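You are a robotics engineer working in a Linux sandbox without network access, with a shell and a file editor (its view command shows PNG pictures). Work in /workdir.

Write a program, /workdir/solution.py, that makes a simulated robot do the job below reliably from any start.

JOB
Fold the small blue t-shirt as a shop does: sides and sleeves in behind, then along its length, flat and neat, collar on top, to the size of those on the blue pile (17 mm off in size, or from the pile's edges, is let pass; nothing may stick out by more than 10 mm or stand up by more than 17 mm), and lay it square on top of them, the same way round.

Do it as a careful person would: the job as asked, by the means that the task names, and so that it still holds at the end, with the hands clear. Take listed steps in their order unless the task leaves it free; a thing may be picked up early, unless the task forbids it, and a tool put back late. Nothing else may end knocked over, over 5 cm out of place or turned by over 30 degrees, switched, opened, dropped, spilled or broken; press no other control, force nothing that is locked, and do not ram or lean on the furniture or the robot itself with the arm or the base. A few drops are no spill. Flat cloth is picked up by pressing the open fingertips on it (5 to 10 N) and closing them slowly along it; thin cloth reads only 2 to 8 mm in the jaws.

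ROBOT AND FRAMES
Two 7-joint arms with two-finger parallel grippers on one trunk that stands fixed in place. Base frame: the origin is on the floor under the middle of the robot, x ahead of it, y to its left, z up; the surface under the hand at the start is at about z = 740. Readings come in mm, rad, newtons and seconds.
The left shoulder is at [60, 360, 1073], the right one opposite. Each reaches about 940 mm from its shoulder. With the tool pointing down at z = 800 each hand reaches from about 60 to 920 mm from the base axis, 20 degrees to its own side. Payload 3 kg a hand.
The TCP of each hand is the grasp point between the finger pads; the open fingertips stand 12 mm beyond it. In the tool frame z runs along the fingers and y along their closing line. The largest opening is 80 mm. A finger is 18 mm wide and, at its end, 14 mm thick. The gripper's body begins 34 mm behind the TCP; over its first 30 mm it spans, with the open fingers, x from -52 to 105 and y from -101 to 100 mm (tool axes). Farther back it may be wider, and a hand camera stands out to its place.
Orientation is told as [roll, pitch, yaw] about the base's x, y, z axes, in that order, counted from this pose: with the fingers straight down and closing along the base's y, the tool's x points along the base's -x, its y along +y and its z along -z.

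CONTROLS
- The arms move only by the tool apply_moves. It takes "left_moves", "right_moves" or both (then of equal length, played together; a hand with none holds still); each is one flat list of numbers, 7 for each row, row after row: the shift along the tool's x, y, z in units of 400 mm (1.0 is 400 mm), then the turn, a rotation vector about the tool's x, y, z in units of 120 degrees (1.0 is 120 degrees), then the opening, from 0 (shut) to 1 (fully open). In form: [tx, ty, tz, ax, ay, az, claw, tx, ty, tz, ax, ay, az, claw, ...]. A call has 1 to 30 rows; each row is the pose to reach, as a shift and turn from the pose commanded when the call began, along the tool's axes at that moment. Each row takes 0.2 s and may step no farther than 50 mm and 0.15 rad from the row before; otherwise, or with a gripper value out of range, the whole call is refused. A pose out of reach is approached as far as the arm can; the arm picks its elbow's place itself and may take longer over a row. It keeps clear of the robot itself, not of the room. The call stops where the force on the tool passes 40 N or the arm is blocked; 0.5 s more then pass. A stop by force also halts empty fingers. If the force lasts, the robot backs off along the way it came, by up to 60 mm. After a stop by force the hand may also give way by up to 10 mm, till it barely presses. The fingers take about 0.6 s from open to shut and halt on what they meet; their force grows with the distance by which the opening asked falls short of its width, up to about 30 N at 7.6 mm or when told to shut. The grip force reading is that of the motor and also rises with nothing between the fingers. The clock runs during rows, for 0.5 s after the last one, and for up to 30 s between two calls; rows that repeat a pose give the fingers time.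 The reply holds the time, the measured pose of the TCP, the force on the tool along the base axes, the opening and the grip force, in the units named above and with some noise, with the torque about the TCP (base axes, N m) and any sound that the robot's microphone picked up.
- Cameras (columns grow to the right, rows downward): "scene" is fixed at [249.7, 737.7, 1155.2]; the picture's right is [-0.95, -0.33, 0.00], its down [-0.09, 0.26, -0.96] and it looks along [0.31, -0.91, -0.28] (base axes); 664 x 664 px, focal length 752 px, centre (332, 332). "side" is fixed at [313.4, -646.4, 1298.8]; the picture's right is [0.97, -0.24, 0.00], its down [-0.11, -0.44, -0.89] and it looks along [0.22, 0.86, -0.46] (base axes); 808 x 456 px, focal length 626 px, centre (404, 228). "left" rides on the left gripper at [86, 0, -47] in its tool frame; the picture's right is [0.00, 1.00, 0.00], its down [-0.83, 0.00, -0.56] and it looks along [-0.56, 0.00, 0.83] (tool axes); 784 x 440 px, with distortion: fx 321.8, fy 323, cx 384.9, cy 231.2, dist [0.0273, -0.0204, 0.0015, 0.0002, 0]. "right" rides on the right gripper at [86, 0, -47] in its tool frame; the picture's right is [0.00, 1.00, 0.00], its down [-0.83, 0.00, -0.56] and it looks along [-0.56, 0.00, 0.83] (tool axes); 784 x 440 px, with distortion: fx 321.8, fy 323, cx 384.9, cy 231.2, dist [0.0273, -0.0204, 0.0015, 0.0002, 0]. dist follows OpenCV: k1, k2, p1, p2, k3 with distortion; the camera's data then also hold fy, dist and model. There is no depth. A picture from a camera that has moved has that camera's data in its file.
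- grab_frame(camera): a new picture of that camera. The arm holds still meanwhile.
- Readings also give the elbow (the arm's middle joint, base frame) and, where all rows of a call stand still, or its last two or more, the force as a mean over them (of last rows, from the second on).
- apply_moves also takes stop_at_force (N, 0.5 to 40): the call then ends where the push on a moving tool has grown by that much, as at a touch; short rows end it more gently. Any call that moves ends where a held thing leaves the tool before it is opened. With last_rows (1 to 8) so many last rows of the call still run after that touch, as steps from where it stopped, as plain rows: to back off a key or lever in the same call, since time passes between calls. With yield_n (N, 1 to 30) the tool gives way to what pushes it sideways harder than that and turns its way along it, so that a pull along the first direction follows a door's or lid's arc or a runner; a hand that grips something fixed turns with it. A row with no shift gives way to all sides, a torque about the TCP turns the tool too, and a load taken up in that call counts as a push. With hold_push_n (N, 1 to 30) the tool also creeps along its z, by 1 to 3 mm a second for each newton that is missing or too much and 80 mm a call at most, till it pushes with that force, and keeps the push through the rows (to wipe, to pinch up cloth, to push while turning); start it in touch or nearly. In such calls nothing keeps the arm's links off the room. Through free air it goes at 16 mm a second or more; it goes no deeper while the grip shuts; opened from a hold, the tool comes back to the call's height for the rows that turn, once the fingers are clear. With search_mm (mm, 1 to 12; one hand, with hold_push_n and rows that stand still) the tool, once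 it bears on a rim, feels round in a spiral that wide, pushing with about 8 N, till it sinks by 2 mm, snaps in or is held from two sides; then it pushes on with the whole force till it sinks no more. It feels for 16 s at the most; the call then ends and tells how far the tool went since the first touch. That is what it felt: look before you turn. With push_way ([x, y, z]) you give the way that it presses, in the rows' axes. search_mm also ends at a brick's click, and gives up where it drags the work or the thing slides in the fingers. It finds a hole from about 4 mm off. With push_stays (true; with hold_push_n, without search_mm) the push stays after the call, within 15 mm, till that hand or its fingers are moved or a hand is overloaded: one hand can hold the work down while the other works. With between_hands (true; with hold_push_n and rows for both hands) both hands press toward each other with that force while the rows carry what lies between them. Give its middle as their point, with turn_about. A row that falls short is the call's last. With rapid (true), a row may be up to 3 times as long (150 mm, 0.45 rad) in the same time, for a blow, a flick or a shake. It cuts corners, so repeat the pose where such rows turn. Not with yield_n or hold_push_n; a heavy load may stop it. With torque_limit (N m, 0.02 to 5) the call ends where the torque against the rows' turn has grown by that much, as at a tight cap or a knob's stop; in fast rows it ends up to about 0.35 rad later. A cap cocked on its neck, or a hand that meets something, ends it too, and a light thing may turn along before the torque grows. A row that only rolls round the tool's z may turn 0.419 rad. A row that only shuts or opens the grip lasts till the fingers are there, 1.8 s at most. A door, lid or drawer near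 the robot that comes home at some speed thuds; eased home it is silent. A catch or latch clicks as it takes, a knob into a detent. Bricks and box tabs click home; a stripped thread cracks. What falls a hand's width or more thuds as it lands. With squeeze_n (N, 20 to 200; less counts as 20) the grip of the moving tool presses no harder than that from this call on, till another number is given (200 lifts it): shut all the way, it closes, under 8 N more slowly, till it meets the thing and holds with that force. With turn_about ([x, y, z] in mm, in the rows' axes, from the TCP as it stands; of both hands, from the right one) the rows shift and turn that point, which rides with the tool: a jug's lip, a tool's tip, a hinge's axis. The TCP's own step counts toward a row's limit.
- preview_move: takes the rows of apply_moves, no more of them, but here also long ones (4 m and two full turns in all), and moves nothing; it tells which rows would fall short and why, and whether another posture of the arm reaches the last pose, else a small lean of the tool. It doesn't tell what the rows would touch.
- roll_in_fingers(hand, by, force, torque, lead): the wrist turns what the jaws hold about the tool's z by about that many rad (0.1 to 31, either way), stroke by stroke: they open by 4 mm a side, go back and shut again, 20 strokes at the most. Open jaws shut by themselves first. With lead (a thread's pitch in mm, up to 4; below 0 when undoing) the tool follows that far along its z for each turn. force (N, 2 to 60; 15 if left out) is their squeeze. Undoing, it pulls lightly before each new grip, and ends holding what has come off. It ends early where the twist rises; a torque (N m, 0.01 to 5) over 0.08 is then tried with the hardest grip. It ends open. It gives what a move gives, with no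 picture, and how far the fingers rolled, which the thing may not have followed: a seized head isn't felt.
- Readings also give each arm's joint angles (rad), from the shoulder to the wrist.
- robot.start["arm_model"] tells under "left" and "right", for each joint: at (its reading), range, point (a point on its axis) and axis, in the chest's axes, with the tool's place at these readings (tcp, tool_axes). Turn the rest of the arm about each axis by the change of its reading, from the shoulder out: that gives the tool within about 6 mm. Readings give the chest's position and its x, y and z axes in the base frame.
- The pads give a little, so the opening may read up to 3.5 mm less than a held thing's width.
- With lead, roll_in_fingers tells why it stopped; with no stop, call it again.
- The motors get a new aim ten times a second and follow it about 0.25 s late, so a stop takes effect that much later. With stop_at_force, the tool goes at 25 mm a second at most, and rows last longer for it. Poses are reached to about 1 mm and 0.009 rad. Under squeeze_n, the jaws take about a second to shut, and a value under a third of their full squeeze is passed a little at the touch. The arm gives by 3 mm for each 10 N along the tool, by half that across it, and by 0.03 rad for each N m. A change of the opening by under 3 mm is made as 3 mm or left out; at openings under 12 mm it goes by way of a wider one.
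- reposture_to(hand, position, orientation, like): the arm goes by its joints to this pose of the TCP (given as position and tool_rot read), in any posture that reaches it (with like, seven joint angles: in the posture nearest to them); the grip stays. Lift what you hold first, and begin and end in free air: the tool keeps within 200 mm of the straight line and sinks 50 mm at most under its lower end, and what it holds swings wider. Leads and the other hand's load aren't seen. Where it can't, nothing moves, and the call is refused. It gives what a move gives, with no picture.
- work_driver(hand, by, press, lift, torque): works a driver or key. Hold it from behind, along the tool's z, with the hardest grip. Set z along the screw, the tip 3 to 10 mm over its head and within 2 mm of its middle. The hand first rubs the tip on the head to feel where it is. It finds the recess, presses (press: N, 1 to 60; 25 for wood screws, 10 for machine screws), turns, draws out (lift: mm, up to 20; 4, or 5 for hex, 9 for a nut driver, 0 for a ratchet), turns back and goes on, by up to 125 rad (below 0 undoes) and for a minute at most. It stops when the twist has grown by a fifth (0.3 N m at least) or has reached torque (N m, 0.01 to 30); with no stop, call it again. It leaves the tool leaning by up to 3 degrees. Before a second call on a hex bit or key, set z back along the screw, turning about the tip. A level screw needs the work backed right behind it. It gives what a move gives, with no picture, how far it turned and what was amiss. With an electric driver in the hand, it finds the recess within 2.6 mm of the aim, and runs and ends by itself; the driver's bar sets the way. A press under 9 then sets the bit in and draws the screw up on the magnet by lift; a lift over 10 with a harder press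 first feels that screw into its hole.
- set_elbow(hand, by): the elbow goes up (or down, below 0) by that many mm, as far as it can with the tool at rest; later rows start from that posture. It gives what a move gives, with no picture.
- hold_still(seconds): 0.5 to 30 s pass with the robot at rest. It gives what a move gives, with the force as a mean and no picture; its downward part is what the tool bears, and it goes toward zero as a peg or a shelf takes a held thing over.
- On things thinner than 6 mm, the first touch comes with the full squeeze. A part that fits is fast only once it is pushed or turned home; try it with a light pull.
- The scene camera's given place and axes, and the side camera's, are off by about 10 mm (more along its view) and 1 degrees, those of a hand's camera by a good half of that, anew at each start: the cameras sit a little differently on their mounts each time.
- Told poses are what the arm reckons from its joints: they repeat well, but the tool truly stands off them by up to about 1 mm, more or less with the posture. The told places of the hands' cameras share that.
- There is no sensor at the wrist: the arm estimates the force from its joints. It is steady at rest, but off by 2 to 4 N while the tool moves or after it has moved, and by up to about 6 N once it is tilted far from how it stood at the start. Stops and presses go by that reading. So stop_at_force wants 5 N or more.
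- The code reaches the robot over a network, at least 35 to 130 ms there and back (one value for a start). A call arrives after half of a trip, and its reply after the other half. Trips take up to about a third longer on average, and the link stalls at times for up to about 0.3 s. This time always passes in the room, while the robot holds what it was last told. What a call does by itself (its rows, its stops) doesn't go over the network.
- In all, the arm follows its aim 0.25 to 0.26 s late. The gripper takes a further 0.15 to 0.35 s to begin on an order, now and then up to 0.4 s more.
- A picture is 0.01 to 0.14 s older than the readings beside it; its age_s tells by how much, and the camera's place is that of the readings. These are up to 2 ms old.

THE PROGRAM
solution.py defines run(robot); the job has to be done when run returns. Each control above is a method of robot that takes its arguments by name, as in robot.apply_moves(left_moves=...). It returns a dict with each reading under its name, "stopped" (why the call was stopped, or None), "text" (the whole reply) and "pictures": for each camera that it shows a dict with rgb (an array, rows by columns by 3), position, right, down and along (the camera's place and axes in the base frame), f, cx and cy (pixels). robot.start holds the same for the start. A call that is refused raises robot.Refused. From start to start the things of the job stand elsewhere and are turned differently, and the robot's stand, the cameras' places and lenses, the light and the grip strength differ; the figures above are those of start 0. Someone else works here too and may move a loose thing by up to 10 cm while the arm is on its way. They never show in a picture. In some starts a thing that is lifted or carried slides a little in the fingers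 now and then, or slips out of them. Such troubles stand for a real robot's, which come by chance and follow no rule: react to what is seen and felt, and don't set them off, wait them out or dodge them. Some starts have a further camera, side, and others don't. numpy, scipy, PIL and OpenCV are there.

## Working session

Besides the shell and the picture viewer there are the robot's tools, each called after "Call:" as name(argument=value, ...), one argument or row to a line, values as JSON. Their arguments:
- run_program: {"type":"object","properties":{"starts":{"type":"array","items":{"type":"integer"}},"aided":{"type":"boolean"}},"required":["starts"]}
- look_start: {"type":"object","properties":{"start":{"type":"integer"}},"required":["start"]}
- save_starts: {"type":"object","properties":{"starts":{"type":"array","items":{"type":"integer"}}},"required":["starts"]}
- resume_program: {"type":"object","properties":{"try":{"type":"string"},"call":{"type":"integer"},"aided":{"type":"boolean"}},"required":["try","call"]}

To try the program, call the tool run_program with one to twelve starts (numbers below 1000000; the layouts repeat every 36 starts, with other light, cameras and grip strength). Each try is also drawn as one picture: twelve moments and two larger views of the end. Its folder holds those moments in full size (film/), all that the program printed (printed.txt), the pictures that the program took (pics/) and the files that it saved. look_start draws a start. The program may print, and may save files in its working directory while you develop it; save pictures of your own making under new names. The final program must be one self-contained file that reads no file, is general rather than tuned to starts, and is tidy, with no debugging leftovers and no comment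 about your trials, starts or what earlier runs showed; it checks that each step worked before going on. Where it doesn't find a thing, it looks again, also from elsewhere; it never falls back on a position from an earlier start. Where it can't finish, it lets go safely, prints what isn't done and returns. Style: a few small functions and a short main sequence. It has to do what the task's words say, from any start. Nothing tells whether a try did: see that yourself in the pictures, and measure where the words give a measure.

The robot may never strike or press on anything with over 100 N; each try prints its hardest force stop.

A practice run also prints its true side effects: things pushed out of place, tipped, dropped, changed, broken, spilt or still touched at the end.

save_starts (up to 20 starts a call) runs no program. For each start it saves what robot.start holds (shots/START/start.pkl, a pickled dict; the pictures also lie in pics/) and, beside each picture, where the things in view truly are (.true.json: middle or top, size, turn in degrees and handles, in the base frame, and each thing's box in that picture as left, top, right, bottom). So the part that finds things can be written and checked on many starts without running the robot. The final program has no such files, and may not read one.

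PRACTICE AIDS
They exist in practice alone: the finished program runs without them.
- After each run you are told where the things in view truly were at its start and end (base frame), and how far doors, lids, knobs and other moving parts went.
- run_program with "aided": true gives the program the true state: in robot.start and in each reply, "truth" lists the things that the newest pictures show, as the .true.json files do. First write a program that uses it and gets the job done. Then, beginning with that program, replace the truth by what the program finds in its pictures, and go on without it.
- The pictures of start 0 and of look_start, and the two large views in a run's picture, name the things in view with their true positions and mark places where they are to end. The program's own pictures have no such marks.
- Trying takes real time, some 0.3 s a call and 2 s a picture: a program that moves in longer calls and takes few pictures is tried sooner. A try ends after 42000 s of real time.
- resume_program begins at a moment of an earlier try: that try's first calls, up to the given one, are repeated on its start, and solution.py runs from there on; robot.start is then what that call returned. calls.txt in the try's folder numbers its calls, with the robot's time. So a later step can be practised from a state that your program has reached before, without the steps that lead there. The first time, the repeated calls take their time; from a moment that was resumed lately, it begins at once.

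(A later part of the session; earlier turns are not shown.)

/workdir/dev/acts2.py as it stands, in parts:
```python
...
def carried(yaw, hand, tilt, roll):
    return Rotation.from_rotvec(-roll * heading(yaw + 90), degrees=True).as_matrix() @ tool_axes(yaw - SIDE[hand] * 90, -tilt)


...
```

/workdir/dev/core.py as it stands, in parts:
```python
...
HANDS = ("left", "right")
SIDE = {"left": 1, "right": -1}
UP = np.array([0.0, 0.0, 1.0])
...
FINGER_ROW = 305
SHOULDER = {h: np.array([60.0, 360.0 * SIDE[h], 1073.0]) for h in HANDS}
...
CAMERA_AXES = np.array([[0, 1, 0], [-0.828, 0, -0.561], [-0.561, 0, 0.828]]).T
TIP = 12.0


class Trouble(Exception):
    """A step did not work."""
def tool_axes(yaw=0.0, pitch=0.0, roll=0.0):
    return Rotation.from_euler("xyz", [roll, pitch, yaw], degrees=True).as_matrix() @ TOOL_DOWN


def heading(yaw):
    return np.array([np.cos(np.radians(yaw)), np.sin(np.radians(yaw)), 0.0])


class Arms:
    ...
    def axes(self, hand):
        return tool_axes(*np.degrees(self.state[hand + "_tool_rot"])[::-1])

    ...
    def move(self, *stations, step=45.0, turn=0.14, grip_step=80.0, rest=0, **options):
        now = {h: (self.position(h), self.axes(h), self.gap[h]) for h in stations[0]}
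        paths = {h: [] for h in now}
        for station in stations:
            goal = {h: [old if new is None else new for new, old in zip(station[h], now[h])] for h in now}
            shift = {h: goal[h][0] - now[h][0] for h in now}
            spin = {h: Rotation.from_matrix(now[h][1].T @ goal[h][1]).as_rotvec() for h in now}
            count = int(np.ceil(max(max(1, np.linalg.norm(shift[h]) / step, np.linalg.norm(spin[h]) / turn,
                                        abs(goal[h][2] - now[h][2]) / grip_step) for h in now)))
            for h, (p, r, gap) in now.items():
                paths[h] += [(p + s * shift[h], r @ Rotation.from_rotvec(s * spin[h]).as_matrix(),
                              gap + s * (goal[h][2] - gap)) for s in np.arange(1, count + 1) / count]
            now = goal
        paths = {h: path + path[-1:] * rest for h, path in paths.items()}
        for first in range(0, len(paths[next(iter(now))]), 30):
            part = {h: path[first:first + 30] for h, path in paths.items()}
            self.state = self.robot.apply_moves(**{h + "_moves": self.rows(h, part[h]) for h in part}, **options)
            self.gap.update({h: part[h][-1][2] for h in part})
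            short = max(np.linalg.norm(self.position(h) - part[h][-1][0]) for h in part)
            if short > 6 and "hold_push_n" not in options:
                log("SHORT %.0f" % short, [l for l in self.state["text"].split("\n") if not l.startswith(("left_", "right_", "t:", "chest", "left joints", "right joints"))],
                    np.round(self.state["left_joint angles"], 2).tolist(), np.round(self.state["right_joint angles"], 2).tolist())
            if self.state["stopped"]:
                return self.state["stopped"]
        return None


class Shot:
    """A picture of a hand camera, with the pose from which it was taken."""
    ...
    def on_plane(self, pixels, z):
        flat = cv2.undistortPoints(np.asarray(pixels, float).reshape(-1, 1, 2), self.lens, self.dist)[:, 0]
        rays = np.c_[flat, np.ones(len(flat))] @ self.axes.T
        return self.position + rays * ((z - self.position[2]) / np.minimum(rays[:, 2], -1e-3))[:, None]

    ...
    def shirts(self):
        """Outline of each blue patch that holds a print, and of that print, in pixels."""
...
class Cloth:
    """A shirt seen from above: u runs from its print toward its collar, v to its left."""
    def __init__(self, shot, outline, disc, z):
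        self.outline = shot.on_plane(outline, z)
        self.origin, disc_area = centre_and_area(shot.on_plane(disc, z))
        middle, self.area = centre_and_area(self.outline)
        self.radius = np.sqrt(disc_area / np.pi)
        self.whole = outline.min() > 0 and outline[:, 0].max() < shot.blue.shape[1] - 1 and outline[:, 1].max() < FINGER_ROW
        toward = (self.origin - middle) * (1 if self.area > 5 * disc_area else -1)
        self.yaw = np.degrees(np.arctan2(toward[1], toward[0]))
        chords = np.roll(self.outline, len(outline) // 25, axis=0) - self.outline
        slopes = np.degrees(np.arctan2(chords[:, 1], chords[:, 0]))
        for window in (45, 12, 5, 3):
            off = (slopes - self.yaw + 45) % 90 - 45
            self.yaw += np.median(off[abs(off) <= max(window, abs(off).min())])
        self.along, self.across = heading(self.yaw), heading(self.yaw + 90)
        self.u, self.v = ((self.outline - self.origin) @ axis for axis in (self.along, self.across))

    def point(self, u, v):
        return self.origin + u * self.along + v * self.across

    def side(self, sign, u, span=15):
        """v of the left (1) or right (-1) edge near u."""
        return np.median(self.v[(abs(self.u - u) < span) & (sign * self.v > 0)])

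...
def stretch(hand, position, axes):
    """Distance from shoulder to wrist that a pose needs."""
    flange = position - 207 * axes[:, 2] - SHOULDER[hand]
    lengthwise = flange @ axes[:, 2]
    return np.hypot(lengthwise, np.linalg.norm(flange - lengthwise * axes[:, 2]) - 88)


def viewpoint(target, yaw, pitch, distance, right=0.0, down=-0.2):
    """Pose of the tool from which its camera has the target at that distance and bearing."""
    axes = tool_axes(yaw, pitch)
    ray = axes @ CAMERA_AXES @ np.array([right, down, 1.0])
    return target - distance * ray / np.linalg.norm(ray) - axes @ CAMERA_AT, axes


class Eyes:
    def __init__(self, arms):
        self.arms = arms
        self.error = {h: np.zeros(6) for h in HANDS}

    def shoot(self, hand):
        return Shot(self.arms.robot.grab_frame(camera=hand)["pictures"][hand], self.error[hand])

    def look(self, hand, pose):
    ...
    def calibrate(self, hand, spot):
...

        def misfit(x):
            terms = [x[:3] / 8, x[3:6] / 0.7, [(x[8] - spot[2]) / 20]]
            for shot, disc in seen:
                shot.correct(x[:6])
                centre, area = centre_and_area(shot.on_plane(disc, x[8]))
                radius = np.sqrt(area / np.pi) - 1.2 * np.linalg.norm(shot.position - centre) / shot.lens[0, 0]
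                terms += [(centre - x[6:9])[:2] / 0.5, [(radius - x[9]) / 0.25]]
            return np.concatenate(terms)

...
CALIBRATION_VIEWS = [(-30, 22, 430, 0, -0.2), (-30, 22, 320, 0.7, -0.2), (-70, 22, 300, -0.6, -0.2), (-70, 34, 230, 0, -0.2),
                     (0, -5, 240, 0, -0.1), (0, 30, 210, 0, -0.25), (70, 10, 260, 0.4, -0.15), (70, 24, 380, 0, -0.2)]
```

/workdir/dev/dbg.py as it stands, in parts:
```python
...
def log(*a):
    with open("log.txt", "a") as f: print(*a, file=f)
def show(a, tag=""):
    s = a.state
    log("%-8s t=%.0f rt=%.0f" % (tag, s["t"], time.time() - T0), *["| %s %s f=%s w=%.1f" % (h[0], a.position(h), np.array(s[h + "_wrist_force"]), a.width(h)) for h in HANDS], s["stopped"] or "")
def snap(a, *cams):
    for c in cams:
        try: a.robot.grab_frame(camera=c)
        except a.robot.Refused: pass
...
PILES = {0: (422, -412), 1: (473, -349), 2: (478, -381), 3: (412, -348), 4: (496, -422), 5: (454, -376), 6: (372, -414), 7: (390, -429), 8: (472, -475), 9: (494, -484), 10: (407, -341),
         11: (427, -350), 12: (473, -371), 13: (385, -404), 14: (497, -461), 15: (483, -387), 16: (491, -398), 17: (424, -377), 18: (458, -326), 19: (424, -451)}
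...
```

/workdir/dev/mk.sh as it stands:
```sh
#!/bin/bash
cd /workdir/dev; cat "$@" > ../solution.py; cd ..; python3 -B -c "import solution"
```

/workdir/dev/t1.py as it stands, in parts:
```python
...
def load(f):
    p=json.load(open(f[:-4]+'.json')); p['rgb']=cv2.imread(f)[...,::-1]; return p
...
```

```bash
cd /workdir; grep -v "every row is in reach" runs/012_start0/full.txt | cut -c1-420
```

```text
6 d left hand would fall short: row 4 (row 4: the arm would meet the robot's body; short by 4.0 mm and 0.017 rad; no clear posture reaches the last pose from here; it does with the tool turned by [0.017, 0.244, -0.087] rad about the base axes)
8 a left hand would fall short: row 2, 3, 4 (row 2: the arm is stretched; short by 58.0 mm and 0.017 rad; no clear posture reaches the last pose from here)
8 b left hand would fall short: row 2 (row 2: the arm is stretched; short by 11.0 mm and 0.0 rad; another posture of the arm reaches the last pose)
9 a left hand would fall short: row 2, 3, 4 (row 2: the arm is stretched; short by 93.0 mm and 0.0 rad; no clear posture reaches the last pose from here)
9 b left hand would fall short: row 2, 3 (row 2: the arm is stretched; short by 51.0 mm and 0.035 rad; another posture of the arm reaches the last pose)
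9 c left hand would fall short: row 2, 3 (row 2: the arm is stretched; short by 11.0 mm and 0.017 rad; another posture of the arm reaches the last pose)
9 d left hand would fall short: row 4 (row 4: the arm is stretched; short by 20.0 mm and 0.07 rad; no clear posture reaches the last pose from here)
14 a left hand would fall short: row 2, 3, 4 (row 2: the arm is stretched; short by 147.0 mm and 0.122 rad; another posture of the arm reaches the last pose)
14 b left hand would fall short: row 2, 3 (row 2: the arm is stretched; short by 122.0 mm and 0.105 rad; another posture of the arm reaches the last pose)
14 c left hand would fall short: row 2, 3 (row 2: the arm is stretched; short by 46.0 mm and 0.087 rad; another posture of the arm reaches the last pose)
14 d left hand would fall short: row 2, 3, 4 (row 2: the arm is stretched; short by 34.0 mm and 0.07 rad; another posture of the arm reaches the last pose)
14 e left hand would fall short: row 2, 3 (row 2: the arm is stretched; short by 39.0 mm and 0.07 rad; another posture of the arm reaches the last pose)
19 a left hand would fall short: row 2, 3 (row 2: the arm is stretched; short by 114.0 mm and 0.122 rad; another posture of the arm reaches the last pose)
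19 b left hand would fall short: row 2, 3 (row 2: the arm is stretched; short by 89.0 mm and 0.105 rad; another posture of the arm reaches the last pose)
19 c left hand would fall short: row 2 (row 2: the arm is stretched; short by 4.0 mm and 0.0 rad; another posture of the arm reaches the last pose)
```

```bash
cd /workdir/dev; cat > t2.py <<'EOF'
exec(open('core.py').read()); exec(open('dbg.py').read()); exec(open('acts2.py').read())
YAW = {0:24,1:-30,2:20,3:-20,4:8,5:9,6:3,7:-3,8:15,9:10,10:3,11:-2,12:-9,13:-1,14:-17,15:-4,16:29,17:22,18:-15,19:-24}
def st(k,u,z,v,t,r,h='left'):
    x,y=PILES[k]; yaw=YAW[k]; p=np.array([x,y,780.])+u*heading(yaw)+z*UP+SIDE[h]*v*heading(yaw+90)
    return stretch(h,p,carried(yaw,h,t,r))
for k,t,r,s in ((8,20,0,58),(8,35,0,11),(8,35,40,0),(9,35,40,11),(9,40,60,0),(9,45,45,0),(14,35,40,46),(14,40,60,34),(14,45,45,39),(19,35,40,4),(19,40,60,0),(16,20,0,0)): print(k,t,r,s,round(st(k,100,235,47,t,r)))
print('lo',round(st(9,-100,22,50,20,15)),round(st(8,-100,22,50,20,15)),round(st(9,-100,22,50,30,0)))
for k in PILES: print(k,[[round(st(k,-100,22,50,t,r,h)) for t,r in((20,0),(35,0),(20,-15),(35,-15))] for h in HANDS])
EOF
python3 t2.py
```

```text
8 20 0 58 768
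8 35 0 11 728
8 35 40 0 703
9 35 40 11 729
9 40 60 0 718
9 45 45 0 718
14 35 40 46 758
14 40 60 34 750
14 45 45 39 752
19 35 40 4 723
19 40 60 0 715
16 20 0 0 688
lo 724 720 710
0 [[662, 635, 660, 633], [299, 348, 332, 376]]
1 [[595, 583, 639, 619], [201, 198, 241, 232]]
2 [[646, 618, 650, 621], [322, 364, 362, 399]]
3 [[558, 538, 592, 565], [158, 167, 202, 205]]
4 [[673, 646, 687, 655], [323, 360, 368, 398]]
5 [[616, 590, 628, 597], [269, 304, 314, 343]]
6 [[616, 590, 628, 597], [205, 247, 246, 281]]
7 [[629, 603, 646, 615], [212, 249, 255, 286]]
8 [[722, 693, 727, 697], [351, 398, 388, 429]]
9 [[731, 703, 741, 710], [360, 403, 400, 438]]
10 [[560, 535, 575, 544], [198, 228, 244, 268]]
11 [[571, 546, 591, 560], [207, 232, 254, 273]]
12 [[606, 583, 634, 604], [239, 258, 288, 300]]
13 [[606, 580, 622, 591], [199, 235, 242, 272]]
14 [[695, 673, 728, 699], [280, 299, 329, 342]]
15 [[627, 602, 650, 619], [266, 290, 314, 332]]
16 [[682, 654, 679, 653], [365, 413, 399, 443]]
17 [[626, 599, 626, 599], [278, 324, 315, 355]]
18 [[560, 539, 593, 565], [203, 211, 249, 251]]
19 [[655, 635, 691, 663], [200, 219, 247, 260]]
```

```bash
cd /workdir; grep -h -o "stopped in row[^']*" runs/011_start*/log.txt | sort | uniq -c | cut -c1-250; grep -E "pinched|hang|laid|SHORT" runs/011_start1/log.txt | tail -5 | cut -c1-330
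```

```text
      1 stopped in row 3 (left hand): the force on the tool passed its limit at 51 N (the readings are from after the stop) (hand on the other arm); the commanded pose is now the measured one
      1 stopped in row 4 (left hand): the arm was blocked (arm near the robot
      1 stopped in row 6 (right hand): the force on the tool passed its limit at 58 N (the readings are from after the stop); the commanded pose is now the measured one
pinched  t=92 rt=994 | l [508. 222. 759.] f=[ 2. -0.  7.] w=7.6 | r [508. 112. 759.] f=[3. 1. 7.] w=6.9 
hang     t=98 rt=1096 | l [590. 209. 988.] f=[ 1. -0.  1.] w=7.6 | r [589. 126. 986.] f=[ 1. -1. -0.] w=6.9 
laid     t=103 rt=1187 | l [362. 228. 768.] f=[ 1. -2.  1.] w=7.6 | r [361. 106. 768.] f=[1. 3. 2.] w=6.9 
SHORT 50 ["left hand out of reach, approached as far as the arm can: row 4 (row 4: the arm would meet the robot's body; short by 6.0 mm and 0.0 rad)", 'stops so far: 1', "stopped in row 4 (left hand): the arm was blocked (arm near the robot's body); the commanded pose is now the measured one"] [2.4, -0.42, -2.37, 2.99, -0.43, -0
SHORT 16 ['right hand out of reach, approached as far as the arm can: row 12 (row 12: the arm would meet the other arm; short by 17.0 mm and 0.052 rad)', 'stops so far: 1'] [2.48, 0.52, -2.79, 2.61, 0.2, 1.02, -0.45] [0.77, 0.81, 0.49, 0.94, -0.48, 1.77, -0.42]
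```

```bash
cd /workdir/dev; cat > t3.py <<'EOF'
import json,glob,re,sys,numpy as np
for d in sorted(glob.glob('../runs/%s*'%sys.argv[1])):
    s=int(d.split('start')[-1])%36
    th=[]
    for f in glob.glob(f'../shots/{s}/pics/*.true.json'): th+=json.load(open(f))['things']
    t=[t for t in th if t['name'].startswith('small')][0]
    hem=np.mean(t['own_corners'][:2],0); ax=np.array(t['neck'])-hem; ax/=np.linalg.norm(ax)
    for l in open(d+'/log.txt'):
        if l.startswith('calib'):
            x=eval(l[l.index('['):l.index(']')+1]); print(s,l.split()[1:3],(np.array(x[6:8])-(hem+284*ax)[:2]).round(1),x[8:],x[:6],l[l.index(']')+1:].strip())
EOF
python3 t3.py 011
```

```text
0 ['right', '8'] [0.1 1.6] [743.93, 60.11] [0.3, 2.2, 13.9, -0.58, 0.18, 0.41] 0.33 0.74
1 ['right', '8'] [1.3 1.3] [743.88, 60.29] [5.16, 0.3, -11.23, 0.27, 0.19, 0.07] 0.54 1.76
10 ['right', '8'] [0.9 1. ] [744.21, 60.36] [0.77, -0.83, -4.25, 0.13, -0.07, -0.4] 0.36 0.71
11 ['right', '8'] [1.2 0.8] [743.87, 60.07] [0.29, 2.66, 13.28, 0.18, 0.08, -0.3] 0.34 0.62
12 ['right', '8'] [1.  1.1] [744.26, 60.55] [2.17, 0.35, -0.34, -0.31, 0.15, -1.04] 0.48 1.34
13 ['right', '8'] [1.2 1.5] [744.51, 60.21] [-2.52, 3.31, 11.31, 0.3, -0.02, -0.29] 0.26 0.68
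2 ['right', '8'] [0.9 1.5] [743.89, 60.55] [3.63, 0.51, -0.25, 0.13, 0.16, -0.19] 0.26 0.64
3 ['right', '8'] [ 2.2 -1.7] [743.89, 60.41] [0.48, 1.35, -14.91, 0.63, -0.05, 0.63] 0.23 0.6
4 ['right', '8'] [ 0.4 -1.2] [743.69, 60.06] [5.78, -1.95, 2.95, 0.14, 0.26, 0.54] 0.17 0.32
5 ['right', '8'] [ 1.8 -0.4] [744.03, 60.24] [3.08, -4.71, 7.74, -0.12, 0.08, 0.53] 0.28 0.64
7 ['right', '8'] [0.8 0.7] [743.62, 60.15] [-6.13, 0.51, -9.27, -0.32, 0.53, 0.15] 0.19 0.38
8 ['right', '8'] [ 1.3 -0. ] [743.45, 60.71] [-2.35, -2.94, 1.58, 0.02, -0.01, -0.39] 0.28 0.65
```

```bash
cd /workdir/dev; cp core.py core_v1.py; python3 - <<'EOF'
s=open('core.py').read()
s=s.replace('''TIP = 12.0
''','''TIP = 12.0
NEAREST, FARTHEST = 215.0, 708.0
REST_POSTURE = [0.0, 0.1, 0.0, 2.05, 0.0, 0.95, 0.0]
''')
s=s.replace('''            if self.state["stopped"]:
                return self.state["stopped"]
        return None
''','''            if self.state["stopped"] or (short > 6 and "hold_push_n" not in options):
                return self.state["stopped"] or "out of reach"
        return None

    def park(self, *hands):
        """Takes the hands up and aside, and sets a wound-up arm right again."""
        poses = {h: (np.array([600.0, 470.0 * SIDE[h], 1030.0]), tool_axes(), 80.0) for h in hands}
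        self.move(poses)
        for hand, (position, _, _) in poses.items():
            joints = self.state[hand + "_joint angles"]
            if abs(joints[0]) + abs(joints[2]) > 1.6 or np.linalg.norm(self.position(hand) - position) > 10:
                log("REPOSTURE", hand, joints)
                self.state = self.robot.reposture_to(hand=hand, position=position.tolist(), orientation=[0, 0, 0], like=REST_POSTURE)
''')
s=s.replace('''log("SHORT %.0f" % short, [l for''','''log("SHORT %.0f" % short, [l.replace("hand out of reach, approached as far as the arm can", "") for''')
old=s[s.index('class Eyes'):s.index('        def misfit(x):')]
new='''def reachable_view(hand, target, yaw, pitch, distance, right=0.0, down=-0.2):
    """That viewpoint, or the most like it that the arm reaches; None if there is none."""
    for change in sorted(range(-32, 20, 4), key=abs):
        pose = viewpoint(target, yaw, pitch + change, distance, right, down)
        if NEAREST + 60 < stretch(hand, *pose) < FARTHEST - 20:
            return pose
    return None


def other(hand):
    return "left" if hand == "right" else "right"


class Eyes:
    def __init__(self, arms):
        self.arms = arms
        self.error = {h: np.zeros(6) for h in HANDS}

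    def shoot(self, hand):
        return Shot(self.arms.robot.grab_frame(camera=hand)["pictures"][hand], self.error[hand])

    def look(self, hand, pose):
        self.arms.move({hand: (*pose, 80.0)}, rest=2)
        return self.shoot(hand)

    def calibrate(self, hand, spot):
        """Finds how the camera sits on its mount from views of the print; gives the print's place."""
        toward = spot - SHOULDER[hand]
        bearing, inward = np.degrees(np.arctan2(toward[1], toward[0])), -SIDE[hand]
        seen = []
        for yaw, pitch, distance, right, down in CALIBRATION_VIEWS:
            pose = reachable_view(hand, spot, bearing + inward * yaw, pitch, distance, inward * right, down)
            if pose is not None:
                shot = self.look(hand, pose)
                seen += [(shot, disc) for _, disc in shot.shirts() if disc[:, 1].max() < FINGER_ROW
                         and np.linalg.norm(shot.on_plane(disc, spot[2]).mean(0) - spot) < 60]

'''
s=s.replace(old,new)
s=s.replace('''        self.outline = shot.on_plane(outline, z)
''','''        self.shot, self.outline = shot, shot.on_plane(outline, z)
''')
open('core.py','w').write(s)
EOF
cat > acts3.py <<'EOF'


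def view(eyes, spot, yaw, distance, crosswise=False, hand=None, pitch=18):
    """The shirts that a hand camera sees from above a spot, the nearest first."""
    hand = hand or ("left" if spot[1] > 20 else "right")
    yaw -= 90 * SIDE[hand] * crosswise
    eyes.arms.park(other(hand))
    shot = eyes.look(hand, reachable_view(hand, spot, yaw, pitch, distance, 0, -0.25) or viewpoint(spot, yaw, 0, distance))
    return sorted((Cloth(shot, o, d, spot[2]) for o, d in shot.shirts()), key=lambda c: np.linalg.norm(c.origin - spot))


def box(c):
    u0, u1 = c.end(-1, 0, 50), c.u.max()
    us = (u0 + u1) / 2 + np.array([-60, -30, 0, 30, 60])
    v0, v1 = np.mean([c.side(-1, u) for u in us]), np.mean([c.side(1, u) for u in us])
    return u0, u1, v0, v1


def find_pile(eyes, spot, yaw):
    a = view(eyes, spot, yaw, 340, True, "right", 48)[0]
    b = view(eyes, a.outline.mean(0), a.yaw, 340, True, "right")[0]
    slope_a, slope_b = ((c.origin - c.shot.position)[:2] / (c.origin - c.shot.position)[2] for c in (a, b))
    z = spot[2] - (a.origin - b.origin)[:2] @ (slope_a - slope_b) / np.sum((slope_a - slope_b) ** 2)
    c = min((Cloth(b.shot, o, d, z - 4) for o, d in b.shot.shirts()), key=lambda c: np.linalg.norm(c.origin - b.origin))
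    u0, u1, v0, v1 = box(c)
    log("PILE z %.1f" % z, c.point((u0 + u1) / 2, (v0 + v1) / 2), "%.1f x %.1f yaw %.1f r %.1f" % (v1 - v0, u1 - u0, c.yaw, c.radius))
    return c


def at_tips(point, axes, gap=None):
    """The pose that has the fingertips at the point."""
    return point - TIP * axes[:, 2], axes, gap


def pinch(arms, grips, gaps, drift=np.zeros(3), push=7):
    """Presses the open fingertips on the cloth and closes them along it; gives where they are then."""
    def above(height): return {h: at_tips(p + (height + 9 * abs(r[2, 0])) * UP, r, gaps[0]) for h, (p, r) in grips.items()}
    arms.move(above(120), above(40))
    arms.move(above(3), step=15)
    arms.move({h: (None, None, None) for h in grips}, rest=6, hold_push_n=push)
    start = {h: arms.position(h) for h in grips}
    arms.move(*[{h: (start[h] + drift * (gaps[0] - gap) / 2, None, gap) for h in grips} for gap in gaps[1:]], hold_push_n=push)
    show(arms, "pinched")
    return {h: arms.position(h) + TIP * arms.axes(h)[:, 2] for h in grips}


def fold_side(arms, c, sign, v, P, k):
    out = sign * c.across
    gaps, top, inward, drag = P["gaps"], P["top"][k], P["in"][k], P["drag"][k]
    collar, hem = c.point(c.end(1, v + sign * gaps[0] / 2) - 14, v), c.point(c.end(-1, v) + 18, v - sign * P["taper"])
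    def need(far, tilt):
        return max(stretch(far, *at_tips(collar + o * out + z * UP, tool_axes(c.yaw, -tilt))[:2]) for o, z in ((45, 0), (-inward, top)))
    options = [(far, tilt) for tilt in (0, 10, 20) for far in sorted(HANDS, key=lambda h: need(h, tilt))]
    far, tilt = min(options, key=lambda o: max(need(*o), FARTHEST))
    log("far", far, tilt, need(far, tilt).round())
    grips = {far: (collar, tool_axes(c.yaw, -tilt)), other(far): (hem, tool_axes(c.yaw))}
    held = pinch(arms, grips, gaps, -out * P["drift"][k])
    pull = {far: P["taut"] / 2 * c.along, other(far): -P["taut"] / 2 * c.along}
    def at(o, z, gap=None): return {h: at_tips(p + o * out + z * UP + pull[h], grips[h][1], gap) for h, p in held.items()}
    arms.move(at(-15, 55), at(-0.45 * inward, 0.85 * top), at(-inward, top), step=30, rest=1)
    arms.move(at(drag - 10, 14), at(drag, 5), step=25)
    arms.move(at(drag, 5, 30))
    arms.move(at(drag + 25, 15), at(drag + 35, 65), step=15)
    arms.move(at(drag + 20, 190))


def carried(yaw, hand, tilt, roll):
    return Rotation.from_rotvec(-roll * heading(yaw + 90), degrees=True).as_matrix() @ tool_axes(yaw - SIDE[hand] * 90, -tilt)


def both_hands(point, yaw, half, tilt, max_roll, gap=None):
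    """Poses that hold a fold with its middle at the point; the hands lean as far as their reach needs."""
    leans = [(t, 0) for t in np.arange(tilt, 38, 2)] + [(max(tilt, 38), r) for r in range(0, max_roll + 1, 4)] + [(t, max_roll) for t in range(40, 51, 2)]
    def pose(hand, t, r): return at_tips(point + SIDE[hand] * half * heading(yaw + 90), carried(yaw, hand, t, r), gap)
    tilt, roll = min(leans, key=lambda lean: max(stretch("left", *pose("left", *lean)[:2]), FARTHEST))
    back = max(range(0, -31, -3), key=lambda r: min(stretch("right", *pose("right", tilt, r)[:2]), NEAREST))
    return {"left": pose("left", tilt, roll), "right": pose("right", tilt, back or roll / 3)}


def lay_path(edge, yaw, length, P):
    """Stations that let a hanging shirt down on the pile and draw it out to the near edge."""
    along, far = heading(yaw), P["far"]
    def at(u, z, half, tilt, roll): return both_hands(edge + u * along + z * UP, yaw, half, tilt, roll)
    while far > 140 and stretch("left", *at(far, length, P["hang"], P["tilt_hi"], 64)["left"][:2]) > FARTHEST + 4:
        far -= 4
    end, z = P["end"], P["endz"]
    return [at(far, length + 8, P["hang"], P["tilt_hi"], 64), at(far, length - 25, P["hang"], P["tilt_hi"], 64),
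            at(0.75 * far, 0.72 * length - 10, P["hang"], P["tilt_hi"], 56), at(far / 2, length / 2 - 10, P["hang"], P["tilt_hi"], 40),
            at(end + 20, z + 14, P["v"] + 2, 20, 0), at(end, z, P["v"] + 2, 20, 0)], far


def let_go(arms, edge, yaw, P):
    def at(u, z, gap=None): return both_hands(edge + (P["end"] + u) * heading(yaw) + (P["endz"] + z) * UP, yaw, P["v"] + 2, 20, 0, gap)
    arms.move(at(0, 0, P["open"]))
    arms.move(at(-P["sweep"], 10), at(-P["sweep"] - 5, 55), step=15)
    arms.move(at(80, 150))


def fold_onto(arms, c, pile, P):
    length = P["len"]
    u = c.u.max() - length
    mid = c.point(u, (c.side(1, u, 40) + c.side(-1, u, 40)) / 2)
    held = pinch(arms, {h: (mid + SIDE[h] * P["v"] * c.across + 2 * UP, carried(c.yaw, h, 20, 0)) for h in HANDS}, P["gaps2"])
    u0, u1, v0, v1 = box(pile)
    edge = pile.point(u0, (v0 + v1) / 2) + 4 * UP
    path, far = lay_path(edge, pile.yaw, length, P); log("far", far, [np.round(np.degrees(np.arcsin([-s["left"][1][2, 0], s["right"][1][2, 0], s["left"][1][2, 1], s["right"][1][2, 1]]))) for s in path])
    arms.move(both_hands(mid + 100 * UP, c.yaw, P["v"], 20, 0), both_hands(np.r_[mid[:2], edge[2] + length + 8], c.yaw, P["hang"], P["tilt_hi"], 0), step=30)
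    arms.move(path[0], step=P["carry"], turn=0.1, rest=3); show(arms, "over"); snap(arms, "scene", "left", "right")
    arms.move(*path[1:], step=20, turn=0.1); show(arms, "laid")
    let_go(arms, edge, pile.yaw, P)
EOF
cat > par.py <<'EOF'

BASE = {"v1": 89, "v2": 89, "top": (145, 140), "in": (160, 160), "drag": (10, 0), "drift": (0, 1), "taut": 8, "taper": 0, "gaps": [48, 45, 42, 38, 32, 22, 0],
        "len": 224, "v": 45, "hang": 40, "tilt_hi": 28, "gaps2": [58, 55, 51, 46, 38, 26, 0], "far": 205, "end": 18, "endz": 14, "carry": 25, "open": 34, "sweep": 25}
YAW = {0:24,1:-30,2:20,3:-20,4:8,5:9,6:3,7:-3,8:15,9:10,10:3,11:-2,12:-9,13:-1,14:-17,15:-4,16:29,17:22,18:-15,19:-24}
EOF
cat > e12.py <<'EOF'

def run(robot):
    a = Arms(robot); P = {**BASE, "endz": 30}
    for k in (3, 10, 13, 19, 1, 14, 9, 16, 6):
        a.park("left", "right")
        log("pile", k)
        edge = np.r_[PILES[k], 778] - 110 * heading(YAW[k])
        a.move(both_hands(np.array([520, 30, 900.]), 8, 45, 20, 0, 5), both_hands(np.array([520, 30, 800.]), 8, 45, 20, 0), both_hands(np.array([520, 30, 1010.]), 8, 40, 28, 0))
        path, far = lay_path(edge, YAW[k], 224, P)
        a.move(path[0], step=25, turn=0.1); j = a.state["right_joint angles"]
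        a.move(*path[1:], step=20, turn=0.1)
        log(far, np.round(j, 1).tolist(), np.round(a.state["right_joint angles"], 1).tolist(), np.round(a.state["left_joint angles"], 1).tolist())
        let_go(a, edge, YAW[k], P)
EOF
./mk.sh core.py dbg.py acts3.py par.py e12.py
```

```text
(no output)
```

Call:
run_program(
  starts=[0],
  aided=true,
)

```text
start 0: the program ran to its end; ended at 226 s after 66 calls; force stops 0; side effects: none; picture: runs/013_start0/film.png
truly, at the start (base frame, mm): small blue t-shirt middle [561.0, 7.0, 742.0], its own corners (two of the hem, then the upper outer ends) [[288.0, 90.0, 742.0], [395.0, -225.0, 742.0], [751.0, -195.0, 743.0], [588.0, 283.0, 743.0]], the middle of its top edge [753.0, 72.0, 742.0], 100% lying open; price card middle [682.0, -420.0, 769.0], turned -90.0 degrees; card holder middle [684.0, -420.0, 760.0], turned -90.0 degrees; folded blue t-shirt middle [422.0, -412.0, 771.0], turned -66.0 degrees; folded blue t-shirt middle [430.0, -406.0, 750.0], turned -69.0 degrees
truly, at the end (base frame, mm): small blue t-shirt middle [561.0, 7.0, 742.0], its own corners (two of the hem, then the upper outer ends) [[288.0, 90.0, 742.0], [395.0, -225.0, 742.0], [751.0, -195.0, 743.0], [588.0, 283.0, 743.0]], the middle of its top edge [753.0, 72.0, 742.0], 100% lying open; folded blue t-shirt middle [422.0, -412.0, 771.0], turned -66.0 degrees; folded blue t-shirt middle [430.0, -406.0, 750.0], turned -69.0 degrees; price card middle [682.0, -420.0, 769.0], turned -90.0 degrees; card holder middle [684.0, -420.0, 760.0], turned -90.0 degrees
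```

```bash
cd /workdir; cut -c1-260 runs/013_start0/log.txt | head -50
```

```text
pile 3
205 [-0.3, -0.3, -0.0, 2.5, 0.6, 1.0, -1.9] [-0.2, -0.1, 0.0, 3.0, 0.8, 0.6, -2.0] [0.7, 0.8, 0.5, 1.8, -0.1, 0.4, -0.8]
pile 10
205 [-0.8, -0.2, 0.5, 2.4, 0.6, 1.2, -2.2] [-0.8, -0.1, 0.6, 3.0, 0.7, 0.6, -2.5] [1.0, 0.7, 0.2, 1.8, -0.1, 0.3, -0.3]
REPOSTURE right [-1.089, 0.087, 0.904, 2.115, -0.082, 0.976, -0.141]
pile 13
205 [-0.4, -0.2, 0.1, 2.4, 0.5, 1.2, -2.2] [-0.5, -0.1, 0.1, 3.0, 0.6, 0.6, -2.5] [1.0, 0.9, 0.3, 1.6, -0.2, 0.4, -0.3]
pile 19
205 [-1.1, -0.2, 0.5, 2.5, 1.0, 1.0, -2.5] [-1.0, -0.1, 0.5, 2.9, 0.9, 0.5, -2.4] [1.0, 1.0, 0.3, 1.3, 0.1, 0.6, -1.0]
REPOSTURE right [-1.342, 0.133, 1.168, 2.108, -0.14, 0.986, -0.105]
pile 1
205 [-0.4, -0.2, 0.1, 2.5, 1.0, 0.8, -2.1] [-0.2, -0.0, 0.2, 2.9, 1.2, 0.4, -2.1] [0.7, 0.8, 0.4, 1.6, 0.1, 0.6, -1.2]
pile 14
165 [-1.1, -0.1, 0.5, 2.4, 1.0, 1.0, -2.6] [-0.9, 0.1, 0.5, 2.8, 0.8, 0.4, -2.4] [1.1, 1.2, 0.0, 1.0, 0.3, 0.8, -1.0]
REPOSTURE right [-0.944, 0.07, 0.754, 2.114, -0.056, 0.976, -0.166]
pile 9
205 [-0.5, 0.3, -0.1, 1.9, 0.8, 1.4, -2.8] [-0.4, 0.3, -0.2, 2.4, 0.5, 0.9, -2.8] [1.3, 1.3, -0.2, 0.8, 0.5, 0.5, -0.5]
pile 16
205 [-0.3, 0.2, 0.2, 1.9, 0.4, 1.4, -2.4] [-0.4, 0.2, 0.1, 2.5, 0.3, 0.7, -2.7] [1.1, 1.1, 0.2, 1.1, -0.3, 0.6, 0.3]
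pile 6
205 [-0.6, -0.2, 0.1, 2.4, 0.5, 1.2, -2.3] [-0.6, -0.1, 0.1, 3.0, 0.6, 0.5, -2.6] [1.1, 0.9, 0.2, 1.6, -0.1, 0.4, -0.2]
```

```bash
cd /workdir/dev; ls; cat mk.sh; cat core.py
```

```text
acts.py
acts2.py
acts3.py
cal.py
core.py
core_v1.py
dbg.py
e1.py
e10.py
e11.py
e12.py
e2.py
e3.py
e4.py
e5.py
e6.py
e7.py
e8.py
e9.py
lib.py
m.png
m2.png
m_scene.png
mk.sh
mont.py
par.py
reach.py
rv.py
sh.py
t1.py
t2.py
t3.py
vis0.py
#!/bin/bash
cd /workdir/dev; cat "$@" > ../solution.py; cd ..; python3 -B -c "import solution"
import cv2
import numpy as np
from scipy import ndimage
from scipy.optimize import least_squares
from scipy.spatial.transform import Rotation

HANDS = ("left", "right")
SIDE = {"left": 1, "right": -1}
UP = np.array([0.0, 0.0, 1.0])
TOOL_DOWN = np.diag([-1.0, 1.0, -1.0])
FINGER_ROW = 305
SHOULDER = {h: np.array([60.0, 360.0 * SIDE[h], 1073.0]) for h in HANDS}
CAMERA_AT = np.array([86.0, 0.0, -47.0])
CAMERA_AXES = np.array([[0, 1, 0], [-0.828, 0, -0.561], [-0.561, 0, 0.828]]).T
TIP = 12.0
NEAREST, FARTHEST = 215.0, 708.0
REST_POSTURE = [0.0, 0.1, 0.0, 2.05, 0.0, 0.95, 0.0]


class Trouble(Exception):
    """A step did not work."""


def tool_axes(yaw=0.0, pitch=0.0, roll=0.0):
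    return Rotation.from_euler("xyz", [roll, pitch, yaw], degrees=True).as_matrix() @ TOOL_DOWN


def heading(yaw):
    return np.array([np.cos(np.radians(yaw)), np.sin(np.radians(yaw)), 0.0])


class Arms:
    def __init__(self, robot):
        self.robot, self.state = robot, robot.start
        self.gap = {h: (min(self.width(h), 80.0) if self.width(h) > 15 else 0.0) for h in HANDS}

    def position(self, hand):
        return np.array(self.state[hand + "_position"], float)

    def axes(self, hand):
        return tool_axes(*np.degrees(self.state[hand + "_tool_rot"])[::-1])

    def width(self, hand):
        return self.state[hand + "_gripper_width"]

    def rows(self, hand, poses):
        p0, r0 = self.position(hand), self.axes(hand)
        return [float(value) for p, r, gap in poses for value in (
            *(r0.T @ (p - p0) / 400), *(Rotation.from_matrix(r0.T @ r).as_rotvec(degrees=True) / 120), np.clip(gap / 80, 0, 1))]

    def move(self, *stations, step=45.0, turn=0.14, grip_step=80.0, rest=0, **options):
        now = {h: (self.position(h), self.axes(h), self.gap[h]) for h in stations[0]}
        paths = {h: [] for h in now}
        for station in stations:
            goal = {h: [old if new is None else new for new, old in zip(station[h], now[h])] for h in now}
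            shift = {h: goal[h][0] - now[h][0] for h in now}
            spin = {h: Rotation.from_matrix(now[h][1].T @ goal[h][1]).as_rotvec() for h in now}
            count = int(np.ceil(max(max(1, np.linalg.norm(shift[h]) / step, np.linalg.norm(spin[h]) / turn,
                                        abs(goal[h][2] - now[h][2]) / grip_step) for h in now)))
            for h, (p, r, gap) in now.items():
                paths[h] += [(p + s * shift[h], r @ Rotation.from_rotvec(s * spin[h]).as_matrix(),
                              gap + s * (goal[h][2] - gap)) for s in np.arange(1, count + 1) / count]
            now = goal
        paths = {h: path + path[-1:] * rest for h, path in paths.items()}
        for first in range(0, len(paths[next(iter(now))]), 30):
            part = {h: path[first:first + 30] for h, path in paths.items()}
            self.state = self.robot.apply_moves(**{h + "_moves": self.rows(h, part[h]) for h in part}, **options)
            self.gap.update({h: part[h][-1][2] for h in part})
            short = max(np.linalg.norm(self.position(h) - part[h][-1][0]) for h in part)
            if short > 6 and "hold_push_n" not in options:
                log("SHORT %.0f" % short, [l.replace("hand out of reach, approached as far as the arm can", "") for l in self.state["text"].split("\n") if not l.startswith(("left_", "right_", "t:", "chest", "left joints", "right joints"))],
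                    np.round(self.state["left_joint angles"], 2).tolist(), np.round(self.state["right_joint angles"], 2).tolist())
            if self.state["stopped"] or (short > 6 and "hold_push_n" not in options):
                return self.state["stopped"] or "out of reach"
        return None

    def park(self, *hands):
        """Takes the hands up and aside, and sets a wound-up arm right again."""
        poses = {h: (np.array([600.0, 470.0 * SIDE[h], 1030.0]), tool_axes(), 80.0) for h in hands}
        self.move(poses)
        for hand, (position, _, _) in poses.items():
            joints = self.state[hand + "_joint angles"]
            if abs(joints[0]) + abs(joints[2]) > 1.6 or np.linalg.norm(self.position(hand) - position) > 10:
                log("REPOSTURE", hand, joints)
                self.state = self.robot.reposture_to(hand=hand, position=position.tolist(), orientation=[0, 0, 0], like=REST_POSTURE)


class Shot:
    """A picture of a hand camera, with the pose from which it was taken."""

    def __init__(self, picture, error=np.zeros(6)):
        self.rgb = picture["rgb"]
        self.told = np.array(picture["position"]), np.array([picture[k] for k in ("right", "down", "along")]).T
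        self.lens = np.array([[picture["f"], 0, picture["cx"]], [0, picture.get("fy", picture["f"]), picture["cy"]], [0, 0, 1]])
        self.dist = np.array(picture.get("dist", np.zeros(5)), float)
        self.correct(error)
        red, _, blue = cv2.split(cv2.GaussianBlur(self.rgb.astype(np.float32), (0, 0), 0.8))
        self.blue = (blue - red) / (blue + red + 20) > 0.16

    def correct(self, error):
        position, axes = self.told
        self.position = position + axes @ error[:3]
        self.axes = axes @ Rotation.from_rotvec(error[3:], degrees=True).as_matrix()

    def on_plane(self, pixels, z):
        flat = cv2.undistortPoints(np.asarray(pixels, float).reshape(-1, 1, 2), self.lens, self.dist)[:, 0]
        rays = np.c_[flat, np.ones(len(flat))] @ self.axes.T
        return self.position + rays * ((z - self.position[2]) / np.minimum(rays[:, 2], -1e-3))[:, None]

    def pixels(self, points):
        local = (np.reshape(points, (-1, 3)) - self.position) @ self.axes
        ahead = np.hypot(local[:, 0], local[:, 1]) < 1.5 * local[:, 2]
        local[~ahead] = 0, 0, 1
        pixels = cv2.projectPoints(local, np.zeros(3), np.zeros(3), self.lens, self.dist)[0][:, 0]
        pixels[~ahead] = -1
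        return pixels

    def shirts(self):
        """Outline of each blue patch that holds a print, and of that print, in pixels."""
        solid = np.zeros(self.blue.shape, np.uint8)
        cv2.drawContours(solid, contours(self.blue), -1, 1, cv2.FILLED)
        cores, count = ndimage.label(ndimage.distance_transform_edt(solid) > 9)
        nearest = cores[tuple(ndimage.distance_transform_edt(cores == 0, return_distances=False, return_indices=True))]
        found = []
        for index in range(1, count + 1):
            line = max(contours(self.blue & (nearest == index)), key=cv2.contourArea)
            patch, hull = np.zeros_like(solid), np.zeros_like(solid)
            cv2.fillPoly(patch, [line], 1)
            cv2.fillPoly(hull, [cv2.convexHull(line)], 1)
            pale = ndimage.binary_opening(hull & ~self.blue, iterations=3)
            depth = ndimage.distance_transform_edt(pale)
            if depth.max() > 15:
                parts = ndimage.label(pale)[0]
                disc = parts == parts.flat[depth.argmax()]
                found.append((contours(patch | disc)[0][:, 0], contours(ndimage.binary_dilation(disc))[0][:, 0]))
        return found


def contours(mask):
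    return cv2.findContours(mask.astype(np.uint8), cv2.RETR_EXTERNAL, cv2.CHAIN_APPROX_NONE)[0]


def centre_and_area(points):
    mean = points.mean(0)
    m = cv2.moments((points - mean)[:, :2].astype(np.float32))
    return mean + np.array([m["m10"], m["m01"], 0]) / m["m00"], m["m00"]


class Cloth:
    """A shirt seen from above: u runs from its print toward its collar, v to its left."""

    def __init__(self, shot, outline, disc, z):
        self.shot, self.outline = shot, shot.on_plane(outline, z)
        self.origin, disc_area = centre_and_area(shot.on_plane(disc, z))
        middle, self.area = centre_and_area(self.outline)
        self.radius = np.sqrt(disc_area / np.pi)
        self.whole = outline.min() > 0 and outline[:, 0].max() < shot.blue.shape[1] - 1 and outline[:, 1].max() < FINGER_ROW
        toward = (self.origin - middle) * (1 if self.area > 5 * disc_area else -1)
        self.yaw = np.degrees(np.arctan2(toward[1], toward[0]))
        chords = np.roll(self.outline, len(outline) // 25, axis=0) - self.outline
        slopes = np.degrees(np.arctan2(chords[:, 1], chords[:, 0]))
        for window in (45, 12, 5, 3):
            off = (slopes - self.yaw + 45) % 90 - 45
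            self.yaw += np.median(off[abs(off) <= max(window, abs(off).min())])
        self.along, self.across = heading(self.yaw), heading(self.yaw + 90)
        self.u, self.v = ((self.outline - self.origin) @ axis for axis in (self.along, self.across))

    def point(self, u, v):
        return self.origin + u * self.along + v * self.across

    def side(self, sign, u, span=15):
        """v of the left (1) or right (-1) edge near u."""
        return np.median(self.v[(abs(self.u - u) < span) & (sign * self.v > 0)])

    def end(self, sign, v, span=10):
        """u of the collar (1) or lower (-1) edge near v."""
        return np.median(self.u[(abs(self.v - v) < span) & (sign * self.u > 0)])


def stretch(hand, position, axes):
    """Distance from shoulder to wrist that a pose needs."""
    flange = position - 207 * axes[:, 2] - SHOULDER[hand]
    lengthwise = flange @ axes[:, 2]
    return np.hypot(lengthwise, np.linalg.norm(flange - lengthwise * axes[:, 2]) - 88)


def viewpoint(target, yaw, pitch, distance, right=0.0, down=-0.2):
    """Pose of the tool from which its camera has the target at that distance and bearing."""
    axes = tool_axes(yaw, pitch)
    ray = axes @ CAMERA_AXES @ np.array([right, down, 1.0])
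    return target - distance * ray / np.linalg.norm(ray) - axes @ CAMERA_AT, axes


def reachable_view(hand, target, yaw, pitch, distance, right=0.0, down=-0.2):
    """That viewpoint, or the most like it that the arm reaches; None if there is none."""
    for change in sorted(range(-32, 20, 4), key=abs):
        pose = viewpoint(target, yaw, pitch + change, distance, right, down)
        if NEAREST + 60 < stretch(hand, *pose) < FARTHEST - 20:
            return pose
    return None


def other(hand):
    return "left" if hand == "right" else "right"


class Eyes:
    def __init__(self, arms):
        self.arms = arms
        self.error = {h: np.zeros(6) for h in HANDS}

    def shoot(self, hand):
        return Shot(self.arms.robot.grab_frame(camera=hand)["pictures"][hand], self.error[hand])

    def look(self, hand, pose):
        self.arms.move({hand: (*pose, 80.0)}, rest=2)
        return self.shoot(hand)

    def calibrate(self, hand, spot):
        """Finds how the camera sits on its mount from views of the print; gives the print's place."""
        toward = spot - SHOULDER[hand]
        bearing, inward = np.degrees(np.arctan2(toward[1], toward[0])), -SIDE[hand]
        seen = []
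        for yaw, pitch, distance, right, down in CALIBRATION_VIEWS:
            pose = reachable_view(hand, spot, bearing + inward * yaw, pitch, distance, inward * right, down)
            if pose is not None:
                shot = self.look(hand, pose)
                seen += [(shot, disc) for _, disc in shot.shirts() if disc[:, 1].max() < FINGER_ROW
                         and np.linalg.norm(shot.on_plane(disc, spot[2]).mean(0) - spot) < 60]

        def misfit(x):
            terms = [x[:3] / 8, x[3:6] / 0.7, [(x[8] - spot[2]) / 20]]
            for shot, disc in seen:
                shot.correct(x[:6])
                centre, area = centre_and_area(shot.on_plane(disc, x[8]))
                radius = np.sqrt(area / np.pi) - 1.2 * np.linalg.norm(shot.position - centre) / shot.lens[0, 0]
                terms += [(centre - x[6:9])[:2] / 0.5, [(radius - x[9]) / 0.25]]
            return np.concatenate(terms)

        def slopes(x):
            return np.array([(misfit(x + step) - misfit(x - step)) / 0.04 for step in 0.02 * np.eye(10)]).T

        fit = least_squares(misfit, np.r_[np.zeros(6), spot, 60.0], slopes, loss="soft_l1", f_scale=2.0)
        self.error[hand] = fit.x[:6]
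        log("calib", hand, len(seen), fit.x.round(2).tolist(), np.sqrt(np.mean(fit.fun[7:] ** 2)).round(2), abs(fit.fun[7:]).max().round(2))
        return fit.x[6:9]


CALIBRATION_VIEWS = [(-30, 22, 430, 0, -0.2), (-30, 22, 320, 0.7, -0.2), (-70, 22, 300, -0.6, -0.2), (-70, 34, 230, 0, -0.2),
                     (0, -5, 240, 0, -0.1), (0, 30, 210, 0, -0.25), (70, 10, 260, 0.4, -0.15), (70, 24, 380, 0, -0.2)]
```

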